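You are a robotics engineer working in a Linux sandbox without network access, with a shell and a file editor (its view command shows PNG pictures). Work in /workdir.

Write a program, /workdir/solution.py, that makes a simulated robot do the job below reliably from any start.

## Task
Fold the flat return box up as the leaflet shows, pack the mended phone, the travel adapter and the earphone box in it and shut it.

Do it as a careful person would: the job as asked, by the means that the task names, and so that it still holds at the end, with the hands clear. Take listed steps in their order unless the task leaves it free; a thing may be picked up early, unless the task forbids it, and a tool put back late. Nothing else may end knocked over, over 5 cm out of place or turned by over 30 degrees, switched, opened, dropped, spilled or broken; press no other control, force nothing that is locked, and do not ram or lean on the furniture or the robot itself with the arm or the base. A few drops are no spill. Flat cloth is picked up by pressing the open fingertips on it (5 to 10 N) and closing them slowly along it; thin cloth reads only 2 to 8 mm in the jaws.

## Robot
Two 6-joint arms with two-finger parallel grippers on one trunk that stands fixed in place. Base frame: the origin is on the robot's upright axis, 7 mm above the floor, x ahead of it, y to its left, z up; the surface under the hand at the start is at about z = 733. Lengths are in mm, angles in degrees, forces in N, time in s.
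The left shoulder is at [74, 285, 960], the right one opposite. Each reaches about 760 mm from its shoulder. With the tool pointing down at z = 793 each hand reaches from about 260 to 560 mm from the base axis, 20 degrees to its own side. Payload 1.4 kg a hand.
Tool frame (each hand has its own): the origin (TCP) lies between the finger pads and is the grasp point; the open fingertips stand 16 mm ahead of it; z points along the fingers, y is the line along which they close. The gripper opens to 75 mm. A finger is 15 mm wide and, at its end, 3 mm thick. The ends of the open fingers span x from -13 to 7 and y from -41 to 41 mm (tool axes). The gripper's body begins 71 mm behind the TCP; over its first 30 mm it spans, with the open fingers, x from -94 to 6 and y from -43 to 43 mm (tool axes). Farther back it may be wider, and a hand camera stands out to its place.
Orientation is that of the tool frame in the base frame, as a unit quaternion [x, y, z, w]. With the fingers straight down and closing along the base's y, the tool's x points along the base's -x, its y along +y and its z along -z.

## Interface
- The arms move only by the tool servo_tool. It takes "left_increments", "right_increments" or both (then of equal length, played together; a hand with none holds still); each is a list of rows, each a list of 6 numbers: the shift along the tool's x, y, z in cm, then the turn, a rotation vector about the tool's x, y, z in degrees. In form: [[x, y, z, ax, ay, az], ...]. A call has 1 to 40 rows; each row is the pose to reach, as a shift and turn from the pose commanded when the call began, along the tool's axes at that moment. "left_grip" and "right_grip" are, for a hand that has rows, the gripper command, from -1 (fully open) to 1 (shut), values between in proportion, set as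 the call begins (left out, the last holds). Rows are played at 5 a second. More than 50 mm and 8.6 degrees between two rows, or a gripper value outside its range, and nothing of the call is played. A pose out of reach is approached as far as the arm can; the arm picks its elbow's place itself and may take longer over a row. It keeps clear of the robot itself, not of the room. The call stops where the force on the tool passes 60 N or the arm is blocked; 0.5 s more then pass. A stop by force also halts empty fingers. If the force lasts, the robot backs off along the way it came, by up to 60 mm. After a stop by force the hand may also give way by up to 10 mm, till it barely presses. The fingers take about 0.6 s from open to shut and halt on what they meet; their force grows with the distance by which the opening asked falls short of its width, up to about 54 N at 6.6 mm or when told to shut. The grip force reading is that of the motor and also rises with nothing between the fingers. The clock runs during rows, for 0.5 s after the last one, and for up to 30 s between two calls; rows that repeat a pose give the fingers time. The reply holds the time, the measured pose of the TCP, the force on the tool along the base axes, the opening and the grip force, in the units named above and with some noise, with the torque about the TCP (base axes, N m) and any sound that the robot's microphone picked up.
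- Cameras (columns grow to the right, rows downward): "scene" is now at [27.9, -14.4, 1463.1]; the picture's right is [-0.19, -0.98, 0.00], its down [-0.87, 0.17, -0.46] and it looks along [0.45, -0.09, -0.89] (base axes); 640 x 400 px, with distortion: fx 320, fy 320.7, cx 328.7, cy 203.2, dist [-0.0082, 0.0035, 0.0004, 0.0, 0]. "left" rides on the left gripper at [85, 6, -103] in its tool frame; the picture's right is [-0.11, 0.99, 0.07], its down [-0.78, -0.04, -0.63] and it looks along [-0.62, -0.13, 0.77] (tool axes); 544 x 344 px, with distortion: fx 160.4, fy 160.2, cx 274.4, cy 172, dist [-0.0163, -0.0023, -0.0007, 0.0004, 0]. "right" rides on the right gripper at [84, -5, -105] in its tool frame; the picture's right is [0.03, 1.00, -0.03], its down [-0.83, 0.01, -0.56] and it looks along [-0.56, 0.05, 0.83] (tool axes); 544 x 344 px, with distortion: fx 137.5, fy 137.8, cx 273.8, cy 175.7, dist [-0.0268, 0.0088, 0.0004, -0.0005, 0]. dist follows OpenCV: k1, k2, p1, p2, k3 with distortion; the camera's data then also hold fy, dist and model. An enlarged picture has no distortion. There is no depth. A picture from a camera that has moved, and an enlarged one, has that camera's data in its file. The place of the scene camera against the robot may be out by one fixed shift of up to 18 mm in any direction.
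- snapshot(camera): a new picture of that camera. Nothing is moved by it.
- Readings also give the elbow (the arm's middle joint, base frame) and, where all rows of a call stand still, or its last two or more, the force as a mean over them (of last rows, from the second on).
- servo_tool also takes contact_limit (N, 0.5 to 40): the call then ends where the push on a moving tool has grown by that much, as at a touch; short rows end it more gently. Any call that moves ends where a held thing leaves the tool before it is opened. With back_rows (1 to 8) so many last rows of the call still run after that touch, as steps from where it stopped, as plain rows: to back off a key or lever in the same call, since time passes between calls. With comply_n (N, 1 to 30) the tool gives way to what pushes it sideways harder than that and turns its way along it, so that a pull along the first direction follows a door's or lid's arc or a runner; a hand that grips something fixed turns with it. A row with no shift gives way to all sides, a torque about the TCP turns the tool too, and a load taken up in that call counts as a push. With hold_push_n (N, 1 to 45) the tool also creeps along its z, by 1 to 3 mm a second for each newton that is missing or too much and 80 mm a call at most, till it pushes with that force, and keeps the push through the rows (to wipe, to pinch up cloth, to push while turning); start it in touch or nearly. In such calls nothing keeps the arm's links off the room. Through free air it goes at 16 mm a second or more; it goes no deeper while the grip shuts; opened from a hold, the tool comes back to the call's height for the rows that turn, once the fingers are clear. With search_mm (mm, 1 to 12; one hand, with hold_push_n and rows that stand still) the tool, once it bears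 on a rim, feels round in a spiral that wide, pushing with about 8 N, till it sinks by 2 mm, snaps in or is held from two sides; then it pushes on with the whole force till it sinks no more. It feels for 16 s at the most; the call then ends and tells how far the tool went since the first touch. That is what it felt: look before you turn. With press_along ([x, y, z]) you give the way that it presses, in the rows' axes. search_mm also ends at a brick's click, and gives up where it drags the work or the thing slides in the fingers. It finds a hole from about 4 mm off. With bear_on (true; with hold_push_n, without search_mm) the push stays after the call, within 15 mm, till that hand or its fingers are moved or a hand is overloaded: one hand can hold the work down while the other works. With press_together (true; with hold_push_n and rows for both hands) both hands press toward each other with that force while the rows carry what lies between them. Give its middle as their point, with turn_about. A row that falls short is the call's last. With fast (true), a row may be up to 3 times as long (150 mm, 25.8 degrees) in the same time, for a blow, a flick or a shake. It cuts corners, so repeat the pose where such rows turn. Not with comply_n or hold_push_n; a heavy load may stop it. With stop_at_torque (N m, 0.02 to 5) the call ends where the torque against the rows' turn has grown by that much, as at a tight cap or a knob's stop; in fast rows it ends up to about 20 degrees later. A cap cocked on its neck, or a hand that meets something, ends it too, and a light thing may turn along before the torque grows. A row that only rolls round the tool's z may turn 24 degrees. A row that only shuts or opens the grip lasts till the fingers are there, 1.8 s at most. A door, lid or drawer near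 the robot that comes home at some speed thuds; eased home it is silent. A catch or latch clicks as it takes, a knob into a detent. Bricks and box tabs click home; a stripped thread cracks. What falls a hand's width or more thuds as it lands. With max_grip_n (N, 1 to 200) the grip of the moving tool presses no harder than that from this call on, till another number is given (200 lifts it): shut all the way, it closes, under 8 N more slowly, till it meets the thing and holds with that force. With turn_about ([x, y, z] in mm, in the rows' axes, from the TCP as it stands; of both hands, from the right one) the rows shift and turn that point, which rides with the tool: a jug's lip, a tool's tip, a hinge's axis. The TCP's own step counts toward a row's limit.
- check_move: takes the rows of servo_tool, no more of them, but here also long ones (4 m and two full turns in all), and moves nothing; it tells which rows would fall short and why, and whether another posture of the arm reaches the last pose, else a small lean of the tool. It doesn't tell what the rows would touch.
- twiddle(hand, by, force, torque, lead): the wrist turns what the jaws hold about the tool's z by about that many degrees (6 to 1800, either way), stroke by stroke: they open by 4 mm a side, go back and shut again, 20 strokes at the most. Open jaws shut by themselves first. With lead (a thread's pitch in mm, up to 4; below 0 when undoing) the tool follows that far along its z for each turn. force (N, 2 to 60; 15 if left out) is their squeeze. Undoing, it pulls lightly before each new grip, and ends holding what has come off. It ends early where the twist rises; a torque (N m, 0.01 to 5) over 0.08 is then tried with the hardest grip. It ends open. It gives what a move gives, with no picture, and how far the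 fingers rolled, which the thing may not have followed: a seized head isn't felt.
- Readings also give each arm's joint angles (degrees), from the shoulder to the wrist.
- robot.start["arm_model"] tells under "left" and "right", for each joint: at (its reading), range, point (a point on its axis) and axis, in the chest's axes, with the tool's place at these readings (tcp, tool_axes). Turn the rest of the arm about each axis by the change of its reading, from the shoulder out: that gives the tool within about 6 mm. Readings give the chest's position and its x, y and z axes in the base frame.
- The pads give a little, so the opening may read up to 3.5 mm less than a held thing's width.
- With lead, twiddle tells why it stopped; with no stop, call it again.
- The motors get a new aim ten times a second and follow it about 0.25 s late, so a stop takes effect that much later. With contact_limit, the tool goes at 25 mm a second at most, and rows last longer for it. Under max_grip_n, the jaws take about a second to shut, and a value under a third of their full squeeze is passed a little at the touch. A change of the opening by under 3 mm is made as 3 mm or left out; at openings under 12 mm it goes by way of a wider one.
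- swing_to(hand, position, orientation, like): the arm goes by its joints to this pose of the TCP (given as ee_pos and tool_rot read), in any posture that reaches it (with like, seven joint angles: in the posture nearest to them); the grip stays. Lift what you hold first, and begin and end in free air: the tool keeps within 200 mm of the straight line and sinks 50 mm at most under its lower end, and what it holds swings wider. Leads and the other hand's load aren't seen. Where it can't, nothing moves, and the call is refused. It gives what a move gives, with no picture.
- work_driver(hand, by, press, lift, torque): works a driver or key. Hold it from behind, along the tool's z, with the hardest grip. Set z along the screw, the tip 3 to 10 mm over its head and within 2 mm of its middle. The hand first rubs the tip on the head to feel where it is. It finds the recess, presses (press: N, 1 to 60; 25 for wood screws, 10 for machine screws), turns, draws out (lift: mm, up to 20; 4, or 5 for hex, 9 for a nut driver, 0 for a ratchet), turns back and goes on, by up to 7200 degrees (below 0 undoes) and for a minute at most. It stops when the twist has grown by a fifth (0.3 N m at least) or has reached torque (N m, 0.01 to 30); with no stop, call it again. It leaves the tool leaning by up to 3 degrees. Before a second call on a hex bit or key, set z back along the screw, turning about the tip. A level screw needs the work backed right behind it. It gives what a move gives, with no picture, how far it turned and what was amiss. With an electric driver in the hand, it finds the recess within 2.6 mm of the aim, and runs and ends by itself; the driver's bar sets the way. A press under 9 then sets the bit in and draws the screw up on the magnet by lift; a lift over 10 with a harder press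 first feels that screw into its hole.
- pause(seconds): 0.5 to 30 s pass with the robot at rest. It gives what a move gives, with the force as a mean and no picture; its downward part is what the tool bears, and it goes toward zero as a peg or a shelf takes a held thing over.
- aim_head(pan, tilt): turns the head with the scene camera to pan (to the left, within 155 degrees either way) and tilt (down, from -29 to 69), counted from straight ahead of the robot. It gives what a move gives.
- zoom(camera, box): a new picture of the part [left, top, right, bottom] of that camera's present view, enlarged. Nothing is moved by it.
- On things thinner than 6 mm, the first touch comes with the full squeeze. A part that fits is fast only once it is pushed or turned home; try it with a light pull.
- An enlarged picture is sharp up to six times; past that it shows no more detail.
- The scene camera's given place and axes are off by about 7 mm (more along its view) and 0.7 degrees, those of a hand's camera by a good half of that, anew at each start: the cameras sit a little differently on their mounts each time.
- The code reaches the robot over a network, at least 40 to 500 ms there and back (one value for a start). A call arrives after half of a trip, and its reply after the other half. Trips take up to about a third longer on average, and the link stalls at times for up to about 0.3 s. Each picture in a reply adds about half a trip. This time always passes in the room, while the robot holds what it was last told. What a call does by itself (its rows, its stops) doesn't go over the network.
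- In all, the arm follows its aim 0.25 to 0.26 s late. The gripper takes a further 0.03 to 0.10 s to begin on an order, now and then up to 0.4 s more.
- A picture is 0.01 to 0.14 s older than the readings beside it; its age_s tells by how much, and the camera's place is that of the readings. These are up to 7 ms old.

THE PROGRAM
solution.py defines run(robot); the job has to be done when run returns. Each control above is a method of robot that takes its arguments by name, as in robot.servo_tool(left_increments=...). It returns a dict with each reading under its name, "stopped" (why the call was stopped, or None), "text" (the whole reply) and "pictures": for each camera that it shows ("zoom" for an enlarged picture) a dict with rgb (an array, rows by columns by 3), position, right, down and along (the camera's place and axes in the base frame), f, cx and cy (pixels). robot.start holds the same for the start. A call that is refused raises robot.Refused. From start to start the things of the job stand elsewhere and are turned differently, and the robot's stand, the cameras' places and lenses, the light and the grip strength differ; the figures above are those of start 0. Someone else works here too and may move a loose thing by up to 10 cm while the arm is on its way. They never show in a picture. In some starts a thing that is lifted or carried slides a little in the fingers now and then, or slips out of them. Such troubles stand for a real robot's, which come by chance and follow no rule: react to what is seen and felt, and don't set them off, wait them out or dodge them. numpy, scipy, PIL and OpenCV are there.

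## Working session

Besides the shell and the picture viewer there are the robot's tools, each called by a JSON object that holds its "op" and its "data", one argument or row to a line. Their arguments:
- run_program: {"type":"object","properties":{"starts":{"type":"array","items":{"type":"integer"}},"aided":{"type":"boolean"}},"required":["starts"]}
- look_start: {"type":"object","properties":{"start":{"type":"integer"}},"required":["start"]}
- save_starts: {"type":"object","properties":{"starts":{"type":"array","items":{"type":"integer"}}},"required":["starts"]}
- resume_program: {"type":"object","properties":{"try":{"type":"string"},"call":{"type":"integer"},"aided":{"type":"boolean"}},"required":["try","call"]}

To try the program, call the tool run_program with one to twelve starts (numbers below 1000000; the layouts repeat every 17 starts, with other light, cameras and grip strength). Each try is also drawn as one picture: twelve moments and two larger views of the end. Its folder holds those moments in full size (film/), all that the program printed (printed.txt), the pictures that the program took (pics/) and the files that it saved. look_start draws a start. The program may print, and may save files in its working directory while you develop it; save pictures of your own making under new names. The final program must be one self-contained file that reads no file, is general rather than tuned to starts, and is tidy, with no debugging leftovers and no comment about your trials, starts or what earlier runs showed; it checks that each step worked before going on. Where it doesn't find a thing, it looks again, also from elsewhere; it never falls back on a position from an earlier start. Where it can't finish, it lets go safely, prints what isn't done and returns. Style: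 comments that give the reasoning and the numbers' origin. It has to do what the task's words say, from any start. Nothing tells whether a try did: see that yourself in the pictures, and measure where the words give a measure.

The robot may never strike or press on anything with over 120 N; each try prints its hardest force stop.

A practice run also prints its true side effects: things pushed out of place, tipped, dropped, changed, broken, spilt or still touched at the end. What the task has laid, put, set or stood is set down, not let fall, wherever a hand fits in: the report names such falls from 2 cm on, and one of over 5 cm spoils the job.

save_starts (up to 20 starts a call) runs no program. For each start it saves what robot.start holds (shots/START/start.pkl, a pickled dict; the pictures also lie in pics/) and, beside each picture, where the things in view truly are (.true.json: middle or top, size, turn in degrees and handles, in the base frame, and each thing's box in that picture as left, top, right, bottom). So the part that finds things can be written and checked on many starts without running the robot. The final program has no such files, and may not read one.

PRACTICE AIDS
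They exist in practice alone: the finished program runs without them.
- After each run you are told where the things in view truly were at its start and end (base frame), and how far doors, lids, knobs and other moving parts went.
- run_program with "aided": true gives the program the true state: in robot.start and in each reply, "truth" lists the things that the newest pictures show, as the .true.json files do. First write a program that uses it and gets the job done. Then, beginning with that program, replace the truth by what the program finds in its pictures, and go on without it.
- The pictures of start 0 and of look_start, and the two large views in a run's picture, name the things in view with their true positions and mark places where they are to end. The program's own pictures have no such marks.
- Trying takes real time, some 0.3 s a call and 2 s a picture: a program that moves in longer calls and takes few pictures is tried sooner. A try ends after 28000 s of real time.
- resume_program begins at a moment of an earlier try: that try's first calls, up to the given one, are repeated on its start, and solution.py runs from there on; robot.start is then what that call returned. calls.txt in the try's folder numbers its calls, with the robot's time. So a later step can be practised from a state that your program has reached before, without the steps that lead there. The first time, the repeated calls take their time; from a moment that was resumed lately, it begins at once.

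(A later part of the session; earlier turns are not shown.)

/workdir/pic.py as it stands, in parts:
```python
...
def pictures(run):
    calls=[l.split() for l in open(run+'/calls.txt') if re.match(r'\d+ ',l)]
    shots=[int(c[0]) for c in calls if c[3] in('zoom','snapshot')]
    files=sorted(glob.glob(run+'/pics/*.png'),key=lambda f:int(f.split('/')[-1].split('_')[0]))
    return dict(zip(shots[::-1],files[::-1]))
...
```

{"op": "run_program", "data": {
  "starts": [116,117,118,119,120,121,129,128]
}}

```text
start 116: the program ran to its end; ended at 1207 s after 529 calls; force stops 0; side effects: none; picture: runs/145_start116/film.png
truly, at the start (base frame, mm): flat return box middle [351.0, -86.0, 748.0], turned -85.0 degrees; mended phone middle [350.0, 209.0, 755.0], turned -97.0 degrees; flat return box inside top [353.0, -86.0, 750.0], turned -85.0 degrees; travel adapter middle [457.0, -282.0, 757.0], turned -129.0 degrees; earphone box middle [609.0, -266.0, 758.0], turned -168.0 degrees; flat return box left front ear middle [245.0, 22.0, 748.0], turned to -0.0 degrees (shut 90.0, open 0.0); flat return box right front ear middle [264.0, -209.0, 748.0], turned to -0.0 degrees (shut 90.0, open 0.0); flat return box right side middle [361.0, -201.0, 748.0], turned to 0.0 degrees (shut 90.0, open 0.0); flat return box left side middle [342.0, 30.0, 748.0], turned to 0.0 degrees (shut 90.0, open 0.0); flat return box right back ear middle [456.0, -193.0, 748.0], turned to 0.0 degrees (shut 90.0, open 0.0); flat return box front wall middle [255.0, -94.0, 748.0], turned to -0.0 degrees (shut 90.0, open 0.0); flat return box wall top middle [228.0, -96.0, 748.0], turned to -0.0 degrees (shut 90.0, open 0.0); flat return box left back ear middle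 [437.0, 38.0, 748.0], turned to 0.0 degrees (shut 90.0, open 0.0); flat return box inner wall middle [200.0, -98.0, 748.0], turned to -0.0 degrees (shut 90.0, open 0.0); flat return box back wall middle [447.0, -78.0, 748.0], turned to -0.0 degrees (shut 90.0, open 0.0); flat return box right lid wing middle [550.0, -175.0, 748.0], turned to 0.0 degrees (shut 90.0, open 0.0)
truly, at the end (base frame, mm): flat return box middle [408.0, -33.0, 748.0], turned -91.0 degrees; blue charging lead middle [340.0, 320.0, 749.0]; green charging lead middle [372.0, 434.0, 749.0]; wide blue plug middle [407.0, 387.0, 751.0], turned -77.0 degrees; narrow blue plug middle [454.0, 350.0, 751.0], turned -74.0 degrees; wide green plug middle [464.0, 472.0, 751.0], turned -85.0 degrees; narrow green plug middle [483.0, 434.0, 751.0], turned -100.0 degrees; flat return box right side middle [407.0, -124.0, 773.0], turned to 91.1 degrees (shut 90.0, open 0.0); flat return box right lid wing middle [411.0, -119.0, 775.0], turned to 93.1 degrees (shut 90.0, open 0.0); flat return box left side middle [409.0, 59.0, 773.0], turned to 89.6 degrees (shut 90.0, open 0.0); flat return box wall top middle [340.0, -32.0, 797.0], turned to 91.4 degrees (shut 90.0, open 0.0); flat return box left front ear middle [340.0, 30.0, 773.0], turned to 89.6 degrees (shut 90.0, open 0.0); flat return box left lid wing middle [413.0, 54.0, 775.0], turned to 91.7 degrees (shut 90.0, open 0.0); flat return box front wall middle [336.0, -32.0, 773.0], turned to 89.4 degrees (shut 90.0, open 0.0); flat return box inner wall middle [344.0, -32.0, 773.0], turned to 87.7 degrees (shut 90.0, open 0.0); flat return box lid flap middle [348.0, -32.0, 771.0], turned to 85.9 degrees (shut 90.0, open 0.0)
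truly, parts that move: flat return box left front ear turns from 90 (shut) to 0 (open) degrees: -0 at the start, -75.6 to 147.9 on the way, 89.6 at the end; flat return box right front ear turns from 90 (shut) to 0 (open) degrees: -0 at the start, -76.8 to 150.3 on the way, 89.6 at the end; flat return box right side turns from 90 (shut) to 0 (open) degrees: 0 at the start, 0 to 160.5 on the way, 91.1 at the end; flat return box left side turns from 90 (shut) to 0 (open) degrees: 0 at the start, 0 to 160.1 on the way, 89.6 at the end; flat return box right back ear turns from 90 (shut) to 0 (open) degrees: 0 at the start, -76.8 to 152.4 on the way, 89.5 at the end; flat return box front wall turns from 90 (shut) to 0 (open) degrees: -0 at the start, -0 to 90.6 on the way, 89.4 at the end; flat return box wall top turns from 90 (shut) to 0 (open) degrees: -0 at the start, -0 to 98.4 on the way, 91.4 at the end; flat return box left back ear turns from 90 (shut) to 0 (open) degrees: 0 at the start, -75.6 to 150.4 on the way, 89.5 at the end
The box is folded, packed and shut.

start 117: the program ran to its end; ended at 1080 s after 443 calls; force stops 0; side effects: none; picture: runs/145_start117/film.png
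truly, at the start (base frame, mm): flat return box middle [382.0, -148.0, 746.0], turned -109.0 degrees; mended phone middle [547.0, 120.0, 752.0], turned -163.0 degrees; flat return box inside top [383.0, -149.0, 747.0], turned -109.0 degrees; travel adapter middle [264.0, -360.0, 756.0], turned -36.0 degrees; earphone box middle [386.0, -351.0, 754.0], turned -15.0 degrees; flat return box left front ear middle [327.0, -7.0, 746.0], turned to -0.0 degrees (shut 90.0, open 0.0); flat return box inner wall middle [238.0, -99.0, 746.0], turned to -0.0 degrees (shut 90.0, open 0.0); flat return box wall top middle [264.0, -108.0, 746.0], turned to -0.0 degrees (shut 90.0, open 0.0); flat return box front wall middle [290.0, -117.0, 746.0], turned to -0.0 degrees (shut 90.0, open 0.0); flat return box left side middle [419.0, -38.0, 746.0], turned to 0.0 degrees (shut 90.0, open 0.0); flat return box right side middle [344.0, -258.0, 746.0], turned to 0.0 degrees (shut 90.0, open 0.0); flat return box right back ear middle [434.0, -289.0, 746.0], turned to 0.0 degrees (shut 90.0, open 0.0); flat return box right front ear middle [252.0, -226.0, 746.0], turned to -0.0 degrees (shut 90.0, open 0.0); flat return box left back ear middle [510.0, -70.0, 746.0], turned to 0.0 degrees (shut 90.0, open 0.0); flat return box right lid wing middle [527.0, -310.0, 746.0], turned to 0.0 degrees (shut 90.0, open 0.0); flat return box back wall middle [473.0, -180.0, 746.0], turned to -0.0 degrees (shut 90.0, open 0.0)
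truly, at the end (base frame, mm): flat return box middle [430.0, -160.0, 746.0], turned -90.0 degrees; mended phone middle [665.0, -1.0, 752.0], turned -135.0 degrees; flat return box inside top [432.0, -160.0, 747.0], turned -90.0 degrees; travel adapter middle [264.0, -360.0, 756.0], turned -36.0 degrees; earphone box middle [386.0, -351.0, 754.0], turned -15.0 degrees; green charging lead middle [349.0, 471.0, 746.0]; blue charging lead middle [342.0, 254.0, 746.0]; narrow green plug middle [435.0, 401.0, 748.0], turned -119.0 degrees; flat return box right side middle [431.0, -251.0, 770.0], turned to 91.1 degrees (shut 90.0, open 0.0); flat return box wall top middle [362.0, -161.0, 795.0], turned to 90.7 degrees (shut 90.0, open 0.0); wide blue plug middle [441.0, 299.0, 749.0], turned -73.0 degrees; flat return box front wall middle [358.0, -161.0, 770.0], turned to 89.4 degrees (shut 90.0, open 0.0); flat return box inner wall middle [366.0, -161.0, 771.0], turned to 88.4 degrees (shut 90.0, open 0.0); wide green plug middle [457.0, 475.0, 749.0], turned -84.0 degrees; narrow blue plug middle [448.0, 198.0, 748.0], turned -110.0 degrees; flat return box right back ear middle [500.0, -224.0, 770.0], turned to 87.2 degrees (shut 90.0, open 0.0)
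truly, parts that move: flat return box left front ear turns from 90 (shut) to 0 (open) degrees: -0 at the start, -76.7 to 150.7 on the way, 89.6 at the end; flat return box inner wall turns from 90 (shut) to 0 (open) degrees: -0 at the start, -0 to 103.1 on the way, 88.4 at the end; flat return box wall top turns from 90 (shut) to 0 (open) degrees: -0 at the start, -0 to 98 on the way, 90.7 at the end; flat return box front wall turns from 90 (shut) to 0 (open) degrees: -0 at the start, -0 to 90.6 on the way, 89.4 at the end; flat return box left side turns from 90 (shut) to 0 (open) degrees: 0 at the start, 0 to 160.4 on the way, 89.3 at the end; flat return box right side turns from 90 (shut) to 0 (open) degrees: 0 at the start, 0 to 160.4 on the way, 91.1 at the end; flat return box right back ear turns from 90 (shut) to 0 (open) degrees: 0 at the start, -76.7 to 148.2 on the way, 87.2 at the end; flat return box right front ear turns from 90 (shut) to 0 (open) degrees: -0 at the start, -76.7 to 150.3 on the way, 89.6 at the end
Gave up packing the phone: the phone is out of reach.
Not done: packing the phone, packing the travel adapter, packing the earphone box, shutting the lid.

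start 118: the program ran to its end; ended at 1101 s after 486 calls; force stops 0; side effects: none; picture: runs/145_start118/film.png
truly, at the start (base frame, mm): flat return box middle [441.0, -94.0, 749.0], turned -107.0 degrees; mended phone middle [368.0, 223.0, 756.0], turned 71.0 degrees; flat return box inside top [442.0, -95.0, 750.0], turned -107.0 degrees; travel adapter middle [338.0, -320.0, 758.0], turned 169.0 degrees; earphone box middle [522.0, -320.0, 757.0], turned -131.0 degrees; flat return box inner wall middle [296.0, -50.0, 749.0], turned to -0.0 degrees (shut 90.0, open 0.0); flat return box wall top middle [322.0, -58.0, 749.0], turned to -0.0 degrees (shut 90.0, open 0.0); flat return box front wall middle [349.0, -66.0, 749.0], turned to -0.0 degrees (shut 90.0, open 0.0); flat return box left front ear middle [382.0, 45.0, 749.0], turned to -0.0 degrees (shut 90.0, open 0.0); flat return box right front ear middle [314.0, -177.0, 749.0], turned to -0.0 degrees (shut 90.0, open 0.0); flat return box left side middle [475.0, 17.0, 749.0], turned to 0.0 degrees (shut 90.0, open 0.0); flat return box right side middle [407.0, -205.0, 749.0], turned to 0.0 degrees (shut 90.0, open 0.0); flat return box right back ear middle [498.0, -233.0, 749.0], turned to 0.0 degrees (shut 90.0, open 0.0); flat return box back wall middle [533.0, -122.0, 749.0], turned to -0.0 degrees (shut 90.0, open 0.0); flat return box left back ear middle [566.0, -11.0, 749.0], turned to 0.0 degrees (shut 90.0, open 0.0); narrow blue plug middle [462.0, 301.0, 751.0], turned -105.0 degrees
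truly, at the end (base frame, mm): flat return box middle [401.0, -13.0, 749.0], turned -87.0 degrees; blue charging lead middle [358.0, 351.0, 750.0]; green charging lead middle [333.0, 472.0, 750.0]; narrow green plug middle [427.0, 411.0, 751.0], turned -93.0 degrees; wide blue plug middle [462.0, 376.0, 752.0], turned -93.0 degrees; narrow blue plug middle [462.0, 301.0, 751.0], turned -105.0 degrees; flat return box right side middle [406.0, -104.0, 774.0], turned to 90.7 degrees (shut 90.0, open 0.0); flat return box right lid wing middle [410.0, -98.0, 777.0], turned to 93.7 degrees (shut 90.0, open 0.0); flat return box left side middle [397.0, 79.0, 774.0], turned to 89.9 degrees (shut 90.0, open 0.0); flat return box left lid wing middle [402.0, 73.0, 777.0], turned to 94.5 degrees (shut 90.0, open 0.0); flat return box left front ear middle [330.0, 46.0, 774.0], turned to 89.6 degrees (shut 90.0, open 0.0); charger switch middle [561.0, 570.0, 810.0], slid to 0.0 (shut 0.0, open 14.0); flat return box wall top middle [333.0, -16.0, 798.0], turned to 93.0 degrees (shut 90.0, open 0.0); flat return box front wall middle [330.0, -16.0, 774.0], turned to 89.4 degrees (shut 90.0, open 0.0); flat return box inner wall middle [337.0, -16.0, 774.0], turned to 86.1 degrees (shut 90.0, open 0.0); flat return box lid flap middle [341.0, -16.0, 773.0], turned to 85.1 degrees (shut 90.0, open 0.0)
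truly, parts that move: flat return box inner wall turns from 90 (shut) to 0 (open) degrees: -0 at the start, -0 to 109.5 on the way, 86.1 at the end; flat return box wall top turns from 90 (shut) to 0 (open) degrees: -0 at the start, -0 to 98.4 on the way, 93 at the end; flat return box front wall turns from 90 (shut) to 0 (open) degrees: -0 at the start, -0 to 90.6 on the way, 89.4 at the end; flat return box left front ear turns from 90 (shut) to 0 (open) degrees: -0 at the start, -77 to 151.5 on the way, 89.6 at the end; flat return box right front ear turns from 90 (shut) to 0 (open) degrees: -0 at the start, -77.2 to 151 on the way, 89.6 at the end; flat return box left side turns from 90 (shut) to 0 (open) degrees: 0 at the start, 0 to 160.5 on the way, 89.9 at the end; flat return box right side turns from 90 (shut) to 0 (open) degrees: 0 at the start, 0 to 160.6 on the way, 90.7 at the end; flat return box right back ear turns from 90 (shut) to 0 (open) degrees: 0 at the start, -77.1 to 148 on the way, 89.5 at the end
The box is folded, packed and shut.

start 119: the program ran to its end; ended at 1075 s after 469 calls; force stops 0; side effects: none; picture: runs/145_start119/film.png
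truly, at the start (base frame, mm): flat return box middle [382.0, 5.0, 735.0], turned -134.0 degrees; mended phone middle [324.0, 227.0, 742.0], turned 143.0 degrees; flat return box inside top [383.0, 3.0, 736.0], turned -134.0 degrees; travel adapter middle [528.0, -341.0, 745.0], turned 60.0 degrees; earphone box middle [386.0, -300.0, 743.0], turned -143.0 degrees; flat return box right lid wing middle [446.0, -203.0, 735.0], turned to 0.0 degrees (shut 90.0, open 0.0); flat return box right back ear middle [371.0, -145.0, 735.0], turned to 0.0 degrees (shut 90.0, open 0.0); flat return box wall top middle [293.0, 91.0, 735.0], turned to -0.0 degrees (shut 90.0, open 0.0); flat return box front wall middle [313.0, 72.0, 735.0], turned to -0.0 degrees (shut 90.0, open 0.0); flat return box inner wall middle [273.0, 110.0, 735.0], turned to -0.0 degrees (shut 90.0, open 0.0); flat return box right front ear middle [232.0, -11.0, 735.0], turned to -0.0 degrees (shut 90.0, open 0.0); flat return box right side middle [302.0, -79.0, 735.0], turned to 0.0 degrees (shut 90.0, open 0.0); flat return box lid middle [517.0, -125.0, 735.0], turned to -0.0 degrees (shut 90.0, open 0.0); flat return box lid flap middle [579.0, -186.0, 735.0], turned to 0.0 degrees (shut 90.0, open 0.0); flat return box left front ear middle [393.0, 156.0, 735.0], turned to -0.0 degrees (shut 90.0, open 0.0); flat return box back wall middle [451.0, -62.0, 735.0], turned to -0.0 degrees (shut 90.0, open 0.0)
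truly, at the end (base frame, mm): flat return box middle [409.0, -13.0, 735.0], turned -82.0 degrees; blue charging lead middle [325.0, 347.0, 736.0]; green charging lead middle [323.0, 496.0, 736.0]; narrow green plug middle [410.0, 443.0, 737.0], turned -97.0 degrees; narrow blue plug middle [422.0, 335.0, 737.0], turned -84.0 degrees; wide blue plug middle [438.0, 354.0, 738.0], turned -93.0 degrees; wide green plug middle [440.0, 508.0, 738.0], turned -96.0 degrees; flat return box right side middle [422.0, -103.0, 760.0], turned to 91.5 degrees (shut 90.0, open 0.0); flat return box right lid wing middle [426.0, -97.0, 763.0], turned to 95.9 degrees (shut 90.0, open 0.0); flat return box left side middle [396.0, 77.0, 760.0], turned to 90.0 degrees (shut 90.0, open 0.0); charger switch middle [546.0, 574.0, 796.0], slid to 0.0 (shut 0.0, open 14.0); flat return box left lid wing middle [402.0, 71.0, 763.0], turned to 98.6 degrees (shut 90.0, open 0.0); flat return box wall top middle [341.0, -23.0, 784.0], turned to 91.3 degrees (shut 90.0, open 0.0); flat return box left front ear middle [332.0, 39.0, 759.0], turned to 89.6 degrees (shut 90.0, open 0.0); flat return box front wall middle [338.0, -23.0, 760.0], turned to 89.4 degrees (shut 90.0, open 0.0); flat return box inner wall middle [345.0, -22.0, 760.0], turned to 87.8 degrees (shut 90.0, open 0.0)
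truly, parts that move: flat return box right lid wing turns from 90 (shut) to 0 (open) degrees: 0 at the start, 0 to 165.4 on the way, 95.9 at the end; flat return box right back ear turns from 90 (shut) to 0 (open) degrees: 0 at the start, -77.6 to 150.2 on the way, 89.5 at the end; flat return box wall top turns from 90 (shut) to 0 (open) degrees: -0 at the start, -0 to 98.4 on the way, 91.3 at the end; flat return box front wall turns from 90 (shut) to 0 (open) degrees: -0 at the start, -0 to 90.6 on the way, 89.4 at the end; flat return box inner wall turns from 90 (shut) to 0 (open) degrees: -0 at the start, -0 to 104.4 on the way, 87.8 at the end; flat return box right front ear turns from 90 (shut) to 0 (open) degrees: -0 at the start, -77.7 to 151 on the way, 89.6 at the end; flat return box right side turns from 90 (shut) to 0 (open) degrees: 0 at the start, 0 to 160.7 on the way, 91.5 at the end; flat return box lid turns from 90 (shut) to 0 (open) degrees: -0 at the start, -2 to 94.2 on the way, 94.2 at the end
The box is folded, packed and shut.

start 120: the program ran to its end; ended at 1120 s after 480 calls; force stops 0; side effects: none; picture: runs/145_start120/film.png
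truly, at the start (base frame, mm): flat return box middle [310.0, -123.0, 737.0], turned -98.0 degrees; mended phone middle [352.0, 131.0, 744.0], turned 75.0 degrees; flat return box inside top [312.0, -123.0, 738.0], turned -98.0 degrees; travel adapter middle [547.0, -345.0, 746.0], turned -109.0 degrees; earphone box middle [257.0, -358.0, 746.0], turned -44.0 degrees; flat return box left front ear middle [230.0, 6.0, 737.0], turned to -0.0 degrees (shut 90.0, open 0.0); flat return box left side middle [327.0, -8.0, 737.0], turned to 0.0 degrees (shut 90.0, open 0.0); flat return box right back ear middle [388.0, -252.0, 737.0], turned to 0.0 degrees (shut 90.0, open 0.0); flat return box right side middle [293.0, -238.0, 737.0], turned to 0.0 degrees (shut 90.0, open 0.0); flat return box front wall middle [215.0, -109.0, 737.0], turned to -0.0 degrees (shut 90.0, open 0.0); flat return box wall top middle [187.0, -105.0, 737.0], turned to -0.0 degrees (shut 90.0, open 0.0); flat return box left back ear middle [421.0, -22.0, 737.0], turned to 0.0 degrees (shut 90.0, open 0.0); flat return box right lid wing middle [483.0, -255.0, 737.0], turned to 0.0 degrees (shut 90.0, open 0.0); flat return box inner wall middle [160.0, -102.0, 737.0], turned to -0.0 degrees (shut 90.0, open 0.0); flat return box right front ear middle [197.0, -224.0, 737.0], turned to -0.0 degrees (shut 90.0, open 0.0); flat return box back wall middle [405.0, -137.0, 737.0], turned to -0.0 degrees (shut 90.0, open 0.0)
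truly, at the end (base frame, mm): flat return box middle [407.0, 41.0, 737.0], turned -89.0 degrees; green charging lead middle [383.0, 336.0, 737.0]; blue charging lead middle [385.0, 324.0, 739.0]; wide green plug middle [443.0, 430.0, 740.0], turned -64.0 degrees; wide blue plug middle [470.0, 318.0, 740.0], turned -158.0 degrees; narrow blue plug middle [464.0, 222.0, 739.0], turned -135.0 degrees; narrow green plug middle [508.0, 314.0, 739.0], turned -58.0 degrees; flat return box left side middle [406.0, 132.0, 761.0], turned to 89.9 degrees (shut 90.0, open 0.0); flat return box left lid wing middle [411.0, 126.0, 765.0], turned to 97.2 degrees (shut 90.0, open 0.0); charger switch middle [594.0, 448.0, 798.0], slid to 0.0 (shut 0.0, open 14.0); flat return box wall top middle [339.0, 40.0, 786.0], turned to 91.9 degrees (shut 90.0, open 0.0); flat return box front wall middle [335.0, 40.0, 761.0], turned to 89.4 degrees (shut 90.0, open 0.0); flat return box left back ear middle [475.0, 106.0, 761.0], turned to 89.4 degrees (shut 90.0, open 0.0); flat return box inner wall middle [342.0, 40.0, 761.0], turned to 87.2 degrees (shut 90.0, open 0.0); flat return box lid flap middle [347.0, 40.0, 761.0], turned to 85.5 degrees (shut 90.0, open 0.0); flat return box lid middle [414.0, 41.0, 784.0], turned to 94.2 degrees (shut 90.0, open 0.0)
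truly, parts that move: flat return box left front ear turns from 90 (shut) to 0 (open) degrees: -0 at the start, -76.5 to 151.4 on the way, 89.6 at the end; flat return box left side turns from 90 (shut) to 0 (open) degrees: 0 at the start, 0 to 160.4 on the way, 89.9 at the end; flat return box right back ear turns from 90 (shut) to 0 (open) degrees: 0 at the start, -76.2 to 151.4 on the way, 89.5 at the end; flat return box right side turns from 90 (shut) to 0 (open) degrees: 0 at the start, 0 to 160.3 on the way, 90.8 at the end; flat return box front wall turns from 90 (shut) to 0 (open) degrees: -0 at the start, -0 to 90.6 on the way, 89.4 at the end; flat return box wall top turns from 90 (shut) to 0 (open) degrees: -0 at the start, -0 to 98.3 on the way, 91.9 at the end; flat return box left back ear turns from 90 (shut) to 0 (open) degrees: 0 at the start, -76.5 to 148.3 on the way, 89.4 at the end; flat return box right lid wing turns from 90 (shut) to 0 (open) degrees: 0 at the start, 0 to 161.1 on the way, 93.2 at the end
The box is folded, packed and shut.

start 121: the program ran to its end; ended at 1308 s after 510 calls; force stops 0; side effects: none; picture: runs/145_start121/film.png
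truly, at the start (base frame, mm): flat return box middle [473.0, -197.0, 738.0], turned -112.0 degrees; mended phone middle [441.0, 160.0, 746.0], turned -11.0 degrees; flat return box inside top [474.0, -197.0, 740.0], turned -112.0 degrees; travel adapter middle [414.0, -424.0, 747.0], turned -8.0 degrees; earphone box middle [538.0, -420.0, 748.0], turned 22.0 degrees; flat return box right front ear middle [339.0, -269.0, 738.0], turned to -0.0 degrees (shut 90.0, open 0.0); flat return box right side middle [430.0, -305.0, 738.0], turned to 0.0 degrees (shut 90.0, open 0.0); flat return box left front ear middle [424.0, -53.0, 738.0], turned to -0.0 degrees (shut 90.0, open 0.0); flat return box inner wall middle [332.0, -141.0, 738.0], turned to -0.0 degrees (shut 90.0, open 0.0); flat return box wall top middle [357.0, -151.0, 738.0], turned to -0.0 degrees (shut 90.0, open 0.0); flat return box front wall middle [383.0, -161.0, 738.0], turned to -0.0 degrees (shut 90.0, open 0.0); flat return box right back ear middle [519.0, -340.0, 738.0], turned to 0.0 degrees (shut 90.0, open 0.0); flat return box left side middle [515.0, -89.0, 738.0], turned to 0.0 degrees (shut 90.0, open 0.0); blue charging lead middle [446.0, 239.0, 739.0]; flat return box right lid wing middle [611.0, -365.0, 738.0], turned to 0.0 degrees (shut 90.0, open 0.0); flat return box back wall middle [562.0, -232.0, 738.0], turned to -0.0 degrees (shut 90.0, open 0.0)
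truly, at the end (base frame, mm): flat return box middle [412.0, 12.0, 738.0], turned -87.0 degrees; green charging lead middle [457.0, 357.0, 739.0]; blue charging lead middle [446.0, 239.0, 739.0]; wide green plug middle [540.0, 412.0, 741.0], turned -90.0 degrees; flat return box left side middle [408.0, 103.0, 763.0], turned to 90.0 degrees (shut 90.0, open 0.0); flat return box left front ear middle [341.0, 70.0, 763.0], turned to 89.6 degrees (shut 90.0, open 0.0); flat return box left lid wing middle [413.0, 97.0, 767.0], turned to 96.0 degrees (shut 90.0, open 0.0); wide blue plug middle [532.0, 247.0, 741.0], turned -126.0 degrees; flat return box right side middle [417.0, -79.0, 763.0], turned to 90.5 degrees (shut 90.0, open 0.0); flat return box right lid wing middle [421.0, -74.0, 767.0], turned to 94.4 degrees (shut 90.0, open 0.0); narrow green plug middle [576.0, 321.0, 741.0], turned -109.0 degrees; narrow blue plug middle [561.0, 218.0, 741.0], turned -92.0 degrees; flat return box wall top middle [344.0, 8.0, 787.0], turned to 92.5 degrees (shut 90.0, open 0.0); flat return box left back ear middle [477.0, 79.0, 763.0], turned to 89.4 degrees (shut 90.0, open 0.0); flat return box front wall middle [341.0, 8.0, 763.0], turned to 89.4 degrees (shut 90.0, open 0.0); flat return box inner wall middle [348.0, 8.0, 763.0], turned to 86.6 degrees (shut 90.0, open 0.0)
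truly, parts that move: flat return box right front ear turns from 90 (shut) to 0 (open) degrees: -0 at the start, -76.2 to 152.2 on the way, 89.6 at the end; flat return box right side turns from 90 (shut) to 0 (open) degrees: 0 at the start, 0 to 160.2 on the way, 90.5 at the end; flat return box left front ear turns from 90 (shut) to 0 (open) degrees: -0 at the start, -77 to 150.1 on the way, 89.6 at the end; flat return box inner wall turns from 90 (shut) to 0 (open) degrees: -0 at the start, -0 to 106.4 on the way, 86.6 at the end; flat return box wall top turns from 90 (shut) to 0 (open) degrees: -0 at the start, -0 to 98.4 on the way, 92.5 at the end; flat return box front wall turns from 90 (shut) to 0 (open) degrees: -0 at the start, -0 to 91 on the way, 89.4 at the end; flat return box right back ear turns from 90 (shut) to 0 (open) degrees: 0 at the start, -76.1 to 151.3 on the way, 89.5 at the end; flat return box left side turns from 90 (shut) to 0 (open) degrees: 0 at the start, 0 to 160.5 on the way, 90 at the end
The box is folded, packed and shut.

start 129: the program ran to its end; ended at 1232 s after 515 calls; force stops 0; side effects: none; picture: runs/145_start129/film.png
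truly, at the start (base frame, mm): flat return box middle [434.0, -66.0, 748.0], turned 84.0 degrees; mended phone middle [362.0, 169.0, 755.0], turned 157.0 degrees; flat return box inside top [432.0, -66.0, 750.0], turned 84.0 degrees; travel adapter middle [319.0, -244.0, 757.0], turned -5.0 degrees; earphone box middle [388.0, -363.0, 757.0], turned 171.0 degrees; flat return box right lid wing middle [257.0, 60.0, 748.0], turned to 0.0 degrees (shut 90.0, open 0.0); flat return box left back ear middle [326.0, -171.0, 748.0], turned to 0.0 degrees (shut 90.0, open 0.0); flat return box right back ear middle [352.0, 60.0, 748.0], turned to 0.0 degrees (shut 90.0, open 0.0); flat return box lid middle [248.0, -45.0, 748.0], turned to -0.0 degrees (shut 90.0, open 0.0); flat return box left side middle [421.0, -181.0, 748.0], turned to 0.0 degrees (shut 90.0, open 0.0); flat return box back wall middle [338.0, -55.0, 748.0], turned to -0.0 degrees (shut 90.0, open 0.0); flat return box left lid wing middle [233.0, -150.0, 748.0], turned to 0.0 degrees (shut 90.0, open 0.0); flat return box lid flap middle [162.0, -36.0, 748.0], turned to -0.0 degrees (shut 90.0, open 0.0); flat return box right side middle [447.0, 50.0, 748.0], turned to 0.0 degrees (shut 90.0, open 0.0); flat return box left front ear middle [518.0, -192.0, 748.0], turned to -0.0 degrees (shut 90.0, open 0.0); narrow blue plug middle [417.0, 206.0, 750.0], turned -118.0 degrees
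truly, at the end (base frame, mm): flat return box middle [391.0, -1.0, 748.0], turned -88.0 degrees; green charging lead middle [323.0, 472.0, 749.0]; blue charging lead middle [318.0, 275.0, 749.0]; narrow green plug middle [390.0, 409.0, 750.0], turned -140.0 degrees; wide blue plug middle [416.0, 337.0, 751.0], turned -62.0 degrees; wide green plug middle [441.0, 447.0, 751.0], turned -110.0 degrees; narrow blue plug middle [417.0, 206.0, 750.0], turned -118.0 degrees; flat return box right side middle [395.0, -91.0, 773.0], turned to 91.5 degrees (shut 90.0, open 0.0); flat return box left side middle [387.0, 91.0, 773.0], turned to 89.7 degrees (shut 90.0, open 0.0); flat return box right lid wing middle [400.0, -85.0, 776.0], turned to 96.0 degrees (shut 90.0, open 0.0); flat return box left lid wing middle [392.0, 85.0, 776.0], turned to 94.7 degrees (shut 90.0, open 0.0); flat return box left front ear middle [320.0, 59.0, 773.0], turned to 89.6 degrees (shut 90.0, open 0.0); charger switch middle [585.0, 470.0, 809.0], slid to 0.0 (shut 0.0, open 14.0); flat return box wall top middle [323.0, -3.0, 797.0], turned to 85.3 degrees (shut 90.0, open 0.0); flat return box front wall middle [319.0, -4.0, 773.0], turned to 89.4 degrees (shut 90.0, open 0.0); flat return box left back ear middle [457.0, 66.0, 773.0], turned to 89.4 degrees (shut 90.0, open 0.0)
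truly, parts that move: flat return box right lid wing turns from 90 (shut) to 0 (open) degrees: 0 at the start, 0 to 166.5 on the way, 96 at the end; flat return box left back ear turns from 90 (shut) to 0 (open) degrees: 0 at the start, -77.2 to 143.6 on the way, 89.4 at the end; flat return box right back ear turns from 90 (shut) to 0 (open) degrees: 0 at the start, -76.5 to 147.3 on the way, 89.5 at the end; flat return box lid turns from 90 (shut) to 0 (open) degrees: -0 at the start, -2.2 to 94.8 on the way, 94.8 at the end; flat return box left side turns from 90 (shut) to 0 (open) degrees: 0 at the start, 0 to 160.6 on the way, 89.7 at the end; flat return box back wall turns from 90 (shut) to 0 (open) degrees: -0 at the start, -0.9 to 90.5 on the way, 87.6 at the end; flat return box left lid wing turns from 90 (shut) to 0 (open) degrees: 0 at the start, 0 to 163.8 on the way, 94.7 at the end; flat return box lid flap turns from 90 (shut) to 0 (open) degrees: -0 at the start, -0 to 106.9 on the way, 84.9 at the end
The box is folded, packed and shut.

start 128: the program ran to its end; ended at 1190 s after 473 calls; force stops 0; side effects: none; picture: runs/145_start128/film.png
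truly, at the start (base frame, mm): flat return box middle [459.0, 4.0, 743.0], turned -90.0 degrees; mended phone middle [354.0, 244.0, 750.0], turned -31.0 degrees; flat return box inside top [461.0, 4.0, 745.0], turned -90.0 degrees; travel adapter middle [520.0, -229.0, 753.0], turned 150.0 degrees; earphone box middle [326.0, -193.0, 753.0], turned 164.0 degrees; flat return box right front ear middle [361.0, -112.0, 743.0], turned to -0.0 degrees (shut 90.0, open 0.0); flat return box right side middle [458.0, -112.0, 743.0], turned to 0.0 degrees (shut 90.0, open 0.0); flat return box inner wall middle [307.0, 5.0, 743.0], turned to -0.0 degrees (shut 90.0, open 0.0); flat return box wall top middle [335.0, 5.0, 743.0], turned to -0.0 degrees (shut 90.0, open 0.0); flat return box left front ear middle [362.0, 120.0, 743.0], turned to -0.0 degrees (shut 90.0, open 0.0); flat return box front wall middle [363.0, 4.0, 743.0], turned to -0.0 degrees (shut 90.0, open 0.0); flat return box right back ear middle [554.0, -113.0, 743.0], turned to 0.0 degrees (shut 90.0, open 0.0); flat return box left side middle [460.0, 120.0, 743.0], turned to 0.0 degrees (shut 90.0, open 0.0); flat return box back wall middle [555.0, 3.0, 743.0], turned to -0.0 degrees (shut 90.0, open 0.0); narrow blue plug middle [384.0, 331.0, 746.0], turned -87.0 degrees; flat return box right lid wing middle [649.0, -103.0, 743.0], turned to 0.0 degrees (shut 90.0, open 0.0)
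truly, at the end (base frame, mm): flat return box middle [386.0, 10.0, 743.0], turned -86.0 degrees; blue charging lead middle [295.0, 395.0, 744.0]; green charging lead middle [301.0, 492.0, 744.0]; narrow blue plug middle [384.0, 331.0, 746.0], turned -87.0 degrees; wide blue plug middle [409.0, 458.0, 746.0], turned -75.0 degrees; narrow green plug middle [413.0, 530.0, 746.0], turned -81.0 degrees; flat return box left side middle [380.0, 102.0, 768.0], turned to 90.0 degrees (shut 90.0, open 0.0); flat return box left lid wing middle [385.0, 96.0, 773.0], turned to 95.0 degrees (shut 90.0, open 0.0); flat return box right side middle [393.0, -81.0, 768.0], turned to 90.5 degrees (shut 90.0, open 0.0); flat return box left front ear middle [314.0, 68.0, 768.0], turned to 89.6 degrees (shut 90.0, open 0.0); flat return box right lid wing middle [397.0, -75.0, 773.0], turned to 95.2 degrees (shut 90.0, open 0.0); charger switch middle [530.0, 593.0, 805.0], slid to 0.0 (shut 0.0, open 14.0); flat return box wall top middle [318.0, 6.0, 792.0], turned to 91.8 degrees (shut 90.0, open 0.0); flat return box left back ear middle [450.0, 79.0, 768.0], turned to 89.4 degrees (shut 90.0, open 0.0); flat return box front wall middle [315.0, 5.0, 768.0], turned to 89.4 degrees (shut 90.0, open 0.0); flat return box inner wall middle [322.0, 6.0, 768.0], turned to 87.4 degrees (shut 90.0, open 0.0)
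truly, parts that move: flat return box right front ear turns from 90 (shut) to 0 (open) degrees: -0 at the start, -76.8 to 150.5 on the way, 89.6 at the end; flat return box right side turns from 90 (shut) to 0 (open) degrees: 0 at the start, 0 to 160.4 on the way, 90.5 at the end; flat return box inner wall turns from 90 (shut) to 0 (open) degrees: -0 at the start, -0 to 107.4 on the way, 87.4 at the end; flat return box wall top turns from 90 (shut) to 0 (open) degrees: -0 at the start, -0 to 97.7 on the way, 91.8 at the end; flat return box left front ear turns from 90 (shut) to 0 (open) degrees: -0 at the start, -76 to 151.1 on the way, 89.6 at the end; flat return box front wall turns from 90 (shut) to 0 (open) degrees: -0 at the start, -0 to 90.6 on the way, 89.4 at the end; flat return box right back ear turns from 90 (shut) to 0 (open) degrees: 0 at the start, -76.7 to 150.6 on the way, 89.5 at the end; flat return box left side turns from 90 (shut) to 0 (open) degrees: 0 at the start, 0 to 160.2 on the way, 90 at the end
The box is folded, packed and shut.
```

View /workdir/runs/145_start117/film.png

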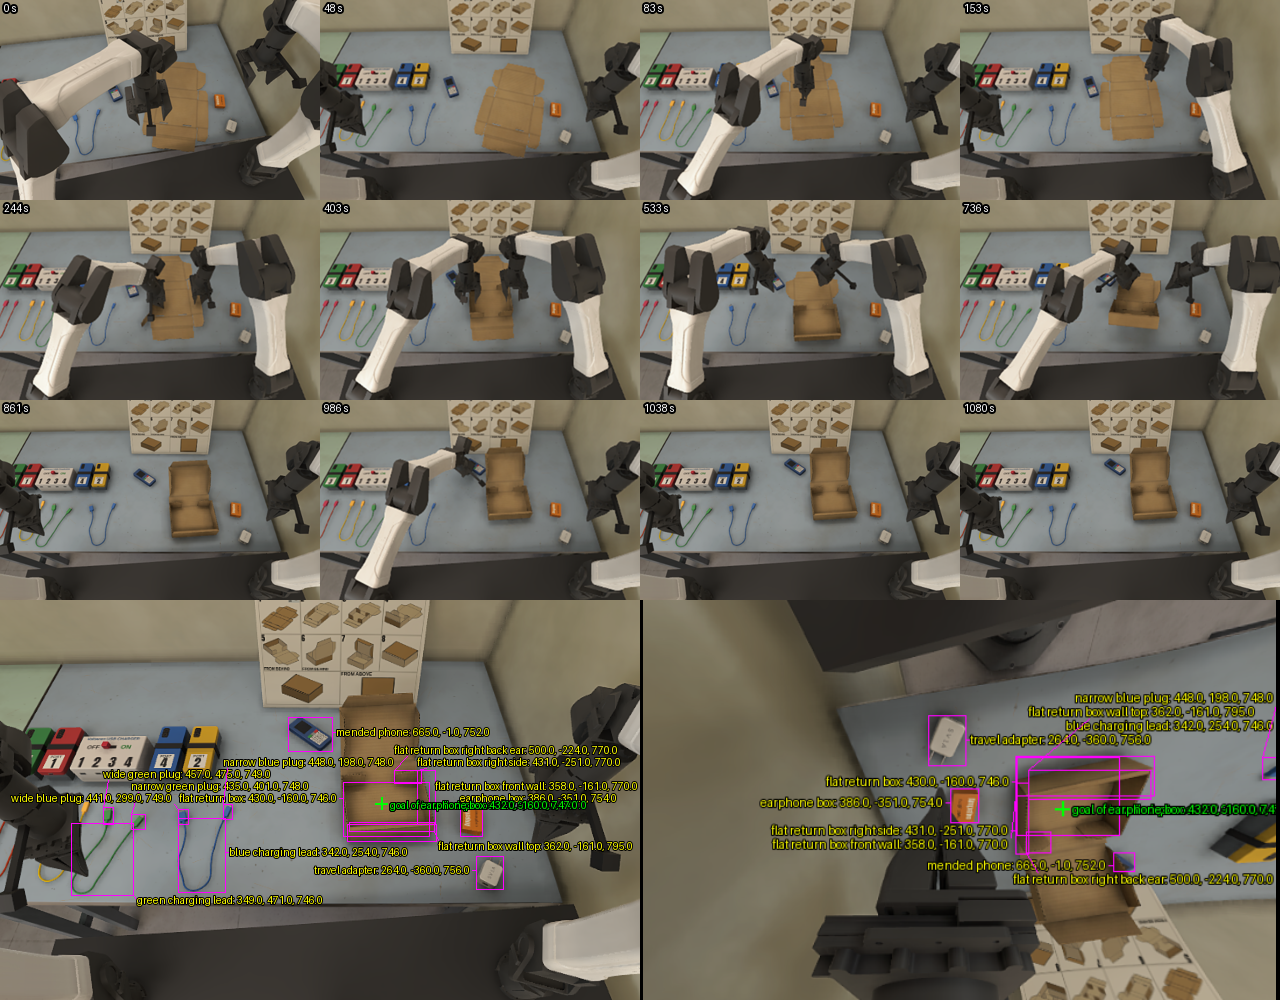

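```bash
cd /workdir && grep -n "scene" runs/145_start117/calls.txt | grep -i snapshot | cut -c1-120; cat pic.py; cat src/table.py
```

```text
"""picture files by call number"""
import glob,re,sys
def pictures(run):
    calls=[l.split() for l in open(run+'/calls.txt') if re.match(r'\d+ ',l)]
    shots=[int(c[0]) for c in calls if c[3] in('zoom','snapshot')]
    files=sorted(glob.glob(run+'/pics/*.png'),key=lambda f:int(f.split('/')[-1].split('_')[0]))
    return dict(zip(shots[::-1],files[::-1]))
def named(a):
    run,n=a.split(':'); return pictures('runs/%s_start%s'%tuple(run.split('_')))[int(n)]
if __name__=='__main__': print(*map(named,sys.argv[1:]))


# ---------------------------------------------------------------- the table
class Table:
    """Where the table bears the box and where other things stand, from a picture with the arms out of the way."""

    def __init__(self, sight, box):
        self.z = z = box[2, 3]
        bare = cv2.morphologyEx(np.uint8(sight.from_above(cv2.erode(sight.table, disc(1)), z) > 0.5), cv2.MORPH_OPEN, disc(2))
        # The floor may have the table's colour, but the table's dark rim parts them. The blank may cut
        # the top in two, so all parts that reach its middle count, and the hull closes the gaps.
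        parts = cv2.connectedComponents(bare, connectivity=4)[1]
        top = np.isin(parts, parts[(bare > 0) & (np.abs(PLAN[..., 0] - 500) < 120) & (np.abs(PLAN[..., 1]) < 430)])
        self.top = cv2.fillConvexPoly(np.zeros_like(bare), cv2.convexHull(cv2.findNonZero(np.uint8(top))), 1)
        self.brown = cv2.dilate(np.uint8((sight.from_above(sight.card, z) > 0.3) & self.beside(sight, box, {})), disc(2))
        self.note_things(sight, box, {})

    def beside(self, sight, box, angles):
        return sight.from_above(cv2.dilate(sight.box_mask(box, angles), disc(3)), self.z) < 0.5

    def note_things(self, sight, box, angles):
        self.taken = (cv2.erode(self.top, disc(3)) > 0) & (sight.from_above(sight.table, self.z) < 0.3) & self.beside(sight, box, angles)
        # Card that shows beside the model is the box's own.
        self.taken &= (sight.from_above(sight.card, self.z) < 0.3) | (self.brown > 0)

    def lookalikes(self, view):
        """Where, in an enlarged picture, other things have the card's colour, as the leaflet's drawings have."""
        rows, columns = np.array([0, 0, 200, 200]), np.array([0, 300, 0, 300])
        warp = cv2.getPerspectiveTransform(np.float32([columns, rows]).T, np.float32(view.project(PLAN[rows, columns] + self.z * EZ)))
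        return cv2.warpPerspective(self.brown, warp, view.rgb.shape[1::-1])

    def clash(self, yaw):
        """For each place of the box: how much the blank, with 35 mm round it for the fingers, covers other things."""
        depth = np.max([depth_in(yaw, *part) for part in ((-128, 125, 141), (-177, 268, 88), (135, 245, 128), (-30, 35, 168))], 0)
        return summed(self.taken, np.clip(1 + depth / 35, 0, 2) ** 3)

    def station(self, x, borne, yaw=0):
        """The clear place nearest to x ahead, with the point so far beyond the box's middle (borne) over the table."""
        off_top = summed(1 - self.top, depth_in(0, borne - 3, borne + 3, 70) > 0)
        ahead = PLAN[..., 0] - x          # too near is worse than too far: the hands would meet the shoulder plate
        cost = self.clash(yaw) + 100 * off_top + (ahead / np.where(ahead > 0, 2, 0.5)) ** 2 + ((PLAN[..., 1] + 5) / 8) ** 2
        return flat_pose(*PLAN[np.unravel_index(cost.argmin(), cost.shape)][:2], self.z, yaw)

    def room(self, point):
        """How far a point is from other things and from the table's rim."""
        return np.linalg.norm(PLAN[self.taken | (self.top == 0)][:, :2] - point[:2], axis=1).min()

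    def between_ends(self, points):
        """Whether points keep 35 mm from the table's ends, where a wall may stand."""
        return all(self.top[np.linalg.norm(PLAN[..., :2] - (np.clip(x, 400, 650), y), axis=-1) < 35].all() for x, y, _ in points)
```

```bash
cd /workdir && head -5 runs/145_start117/calls.txt | cut -c1-200; python3 - <<'EOF'
import pic,re
P=pic.pictures('runs/145_start117')
T={int(l.split()[0]):l.split()[1] for l in open('runs/145_start117/calls.txt') if re.match(r'\d+ ',l)}
print([(n,T[n]) for n in sorted(P) if P[n].endswith('scene.png')])
print([(n,T[n],P[n].split('_')[-1][0]) for n in sorted(P) if n>290])
EOF
sed -n '/def pack/,$p' src/job.py | head -5; grep -n "    def " src/job.py
```

```text
1 4.1 s servo_tool
2 5.6 s servo_tool
3 6.9 s aim_head
4 7.1 s snapshot
5 9.9 s zoom
[(4, '7.1'), (32, '74.9'), (200, '504.9'), (298, '779.5'), (325, '860.6'), (359, '935.8'), (360, '936.2'), (393, '1002.6'), (394, '1002.9'), (413, '1038.4'), (423, '1052.7'), (433, '1066.7'), (443, '1080.2')]
[(295, '769.5', 'l'), (296, '769.8', 'z'), (298, '779.5', 's'), (307, '800.8', 'z'), (311, '812.9', 'z'), (321, '846.7', 'l'), (322, '847.0', 'z'), (325, '860.6', 's'), (334, '881.3', 'z'), (335, '882.8', 'z'), (336, '883.9', 'z'), (337, '884.3', 'z'), (338, '884.6', 'z'), (339, '887.5', 'z'), (341, '897.4', 'l'), (358, '934.6', 'z'), (359, '935.8', 's'), (360, '936.2', 's'), (369, '956.1', 'z'), (370, '957.7', 'z'), (371, '958.7', 'z'), (372, '959.7', 'z'), (373, '960.1', 'z'), (374, '960.5', 'z'), (375, '963.2', 'z'), (377, '969.8', 'l'), (392, '1001.6', 'z'), (393, '1002.6', 's'), (394, '1002.9', 's'), (403, '1022.9', 'z'), (404, '1024.4', 'z'), (405, '1025.5', 'z'), (406, '1026.5', 'z'), (407, '1027.0', 'z'), (408, '1027.3', 'z'), (409, '1030.1', 'z'), (412, '1037.3',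 'z'), (413, '1038.4', 's'), (414, '1038.8', 'z'), (415, '1039.8', 'z'), (416, '1040.8', 'z'), (417, '1041.2', 'z'), (418, '1041.5', 'z'), (419, '1044.5', 'z'), (422, '1051.7', 'z'), (423, '1052.7', 's'), (424, '1053.1', 'z'), (425, '1054.0', 'z'), (426, '1055.0', 'z'), (427, '1055.4', 'z'), (428, '1055.7', 'z'), (429, '1058.4', 'z'), (432, '1065.7', 'z'), (433, '1066.7', 's'), (434, '1067.1', 'z'), (435, '1067.9', 'z'), (436, '1068.8', 'z'), (437, '1069.2', 'z'), (438, '1069.5', 'z'), (439, '1072.3', 'z'), (442, '1079.4', 'z'), (443, '1080.2', 's')]
    def pack(self, item, slot):
        """Lay an item crosswise in the tray with its middle at slot. One that lies badly in there is taken up again."""
        self.bring(*FOR_SHUTTING)
        self.release()
        self.park(*self.rig.arms)
20:    def steps(self):
40:    def troubles(self):
44:    def persist(self, step, *details):
65:    def withdraw(self):
76:    def square_up(self):
86:    def square_place(self):
90:    def lay_square(self):
97:    def shove(self, to, down):
104:        def beside(arm, x, y=155, z=0):
107:        def merit(x):
129:    def side_up(self, arm):
152:    def pry_side(self, arm):
163:        def from_pin():          # if the card gives way, the holder goes with it
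196:    def fold_up(self, arm, steps, seconds, x=0.0, crease=HALF_Y, width=WALL, pitch=0):
200:        def place(angle, radius=0.65):
214:    def ear_in(self, arm, end):
226:    def fold_ear(self, arm, end):
250:    def right_side(self, arm):
259:    def front_up(self):
291:    def look_at_front(self, arm, folds):
296:    def rock_on_front(self):
320:    def on_front(self, arm, x, z, width, lean):
324:    def roll_front(self, arm):
348:    def click_home(self, arm, presser):
382:    def back_up(self):
392:    def fold_back(self, arm):
396:        def place(angle, away=0.0):
414:    def wing_in(self, arm):
430:    def raise_wing(self, arm):
435:        def hook(angle, away=0.0):
439:        def jaws(hover, angle, away=0.0):
460:    def stand_tray(self):
471:    def right_tray(self, arm):
475:        def place(angle, off=0.0):
481:    def flap_in(self):
491:    def look_at_lid(self, flap):
497:    def fold_flap(self, arm):
501:        def flap(slope, fold):
504:        def hook(slope, away=0.0):
529:    def pack(self, item, slot):
551:    def find(self, item):
569:    def choose_grasp(self, item, place):
574:        def has_room(grasp):
590:    def pick(self, item, place):
610:    def carry(self, arm, item, target):
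612:        def go(stage):
634:    def put_down(self, arm):
645:    def packed(self, item):
656:    def shut(self):
678:    def plant(self, arm, x, y, heading, lean):
688:    def astride(self, arm, back, lid, reach, lean, width=OPEN):
695:    def lower_lid(self, arm, stop):
710:    def swing_lid(self, arm):
735:    def bend_flap(self, arm):
763:    def tuck(self, arm):
782:    def press_home(self, arm):
```

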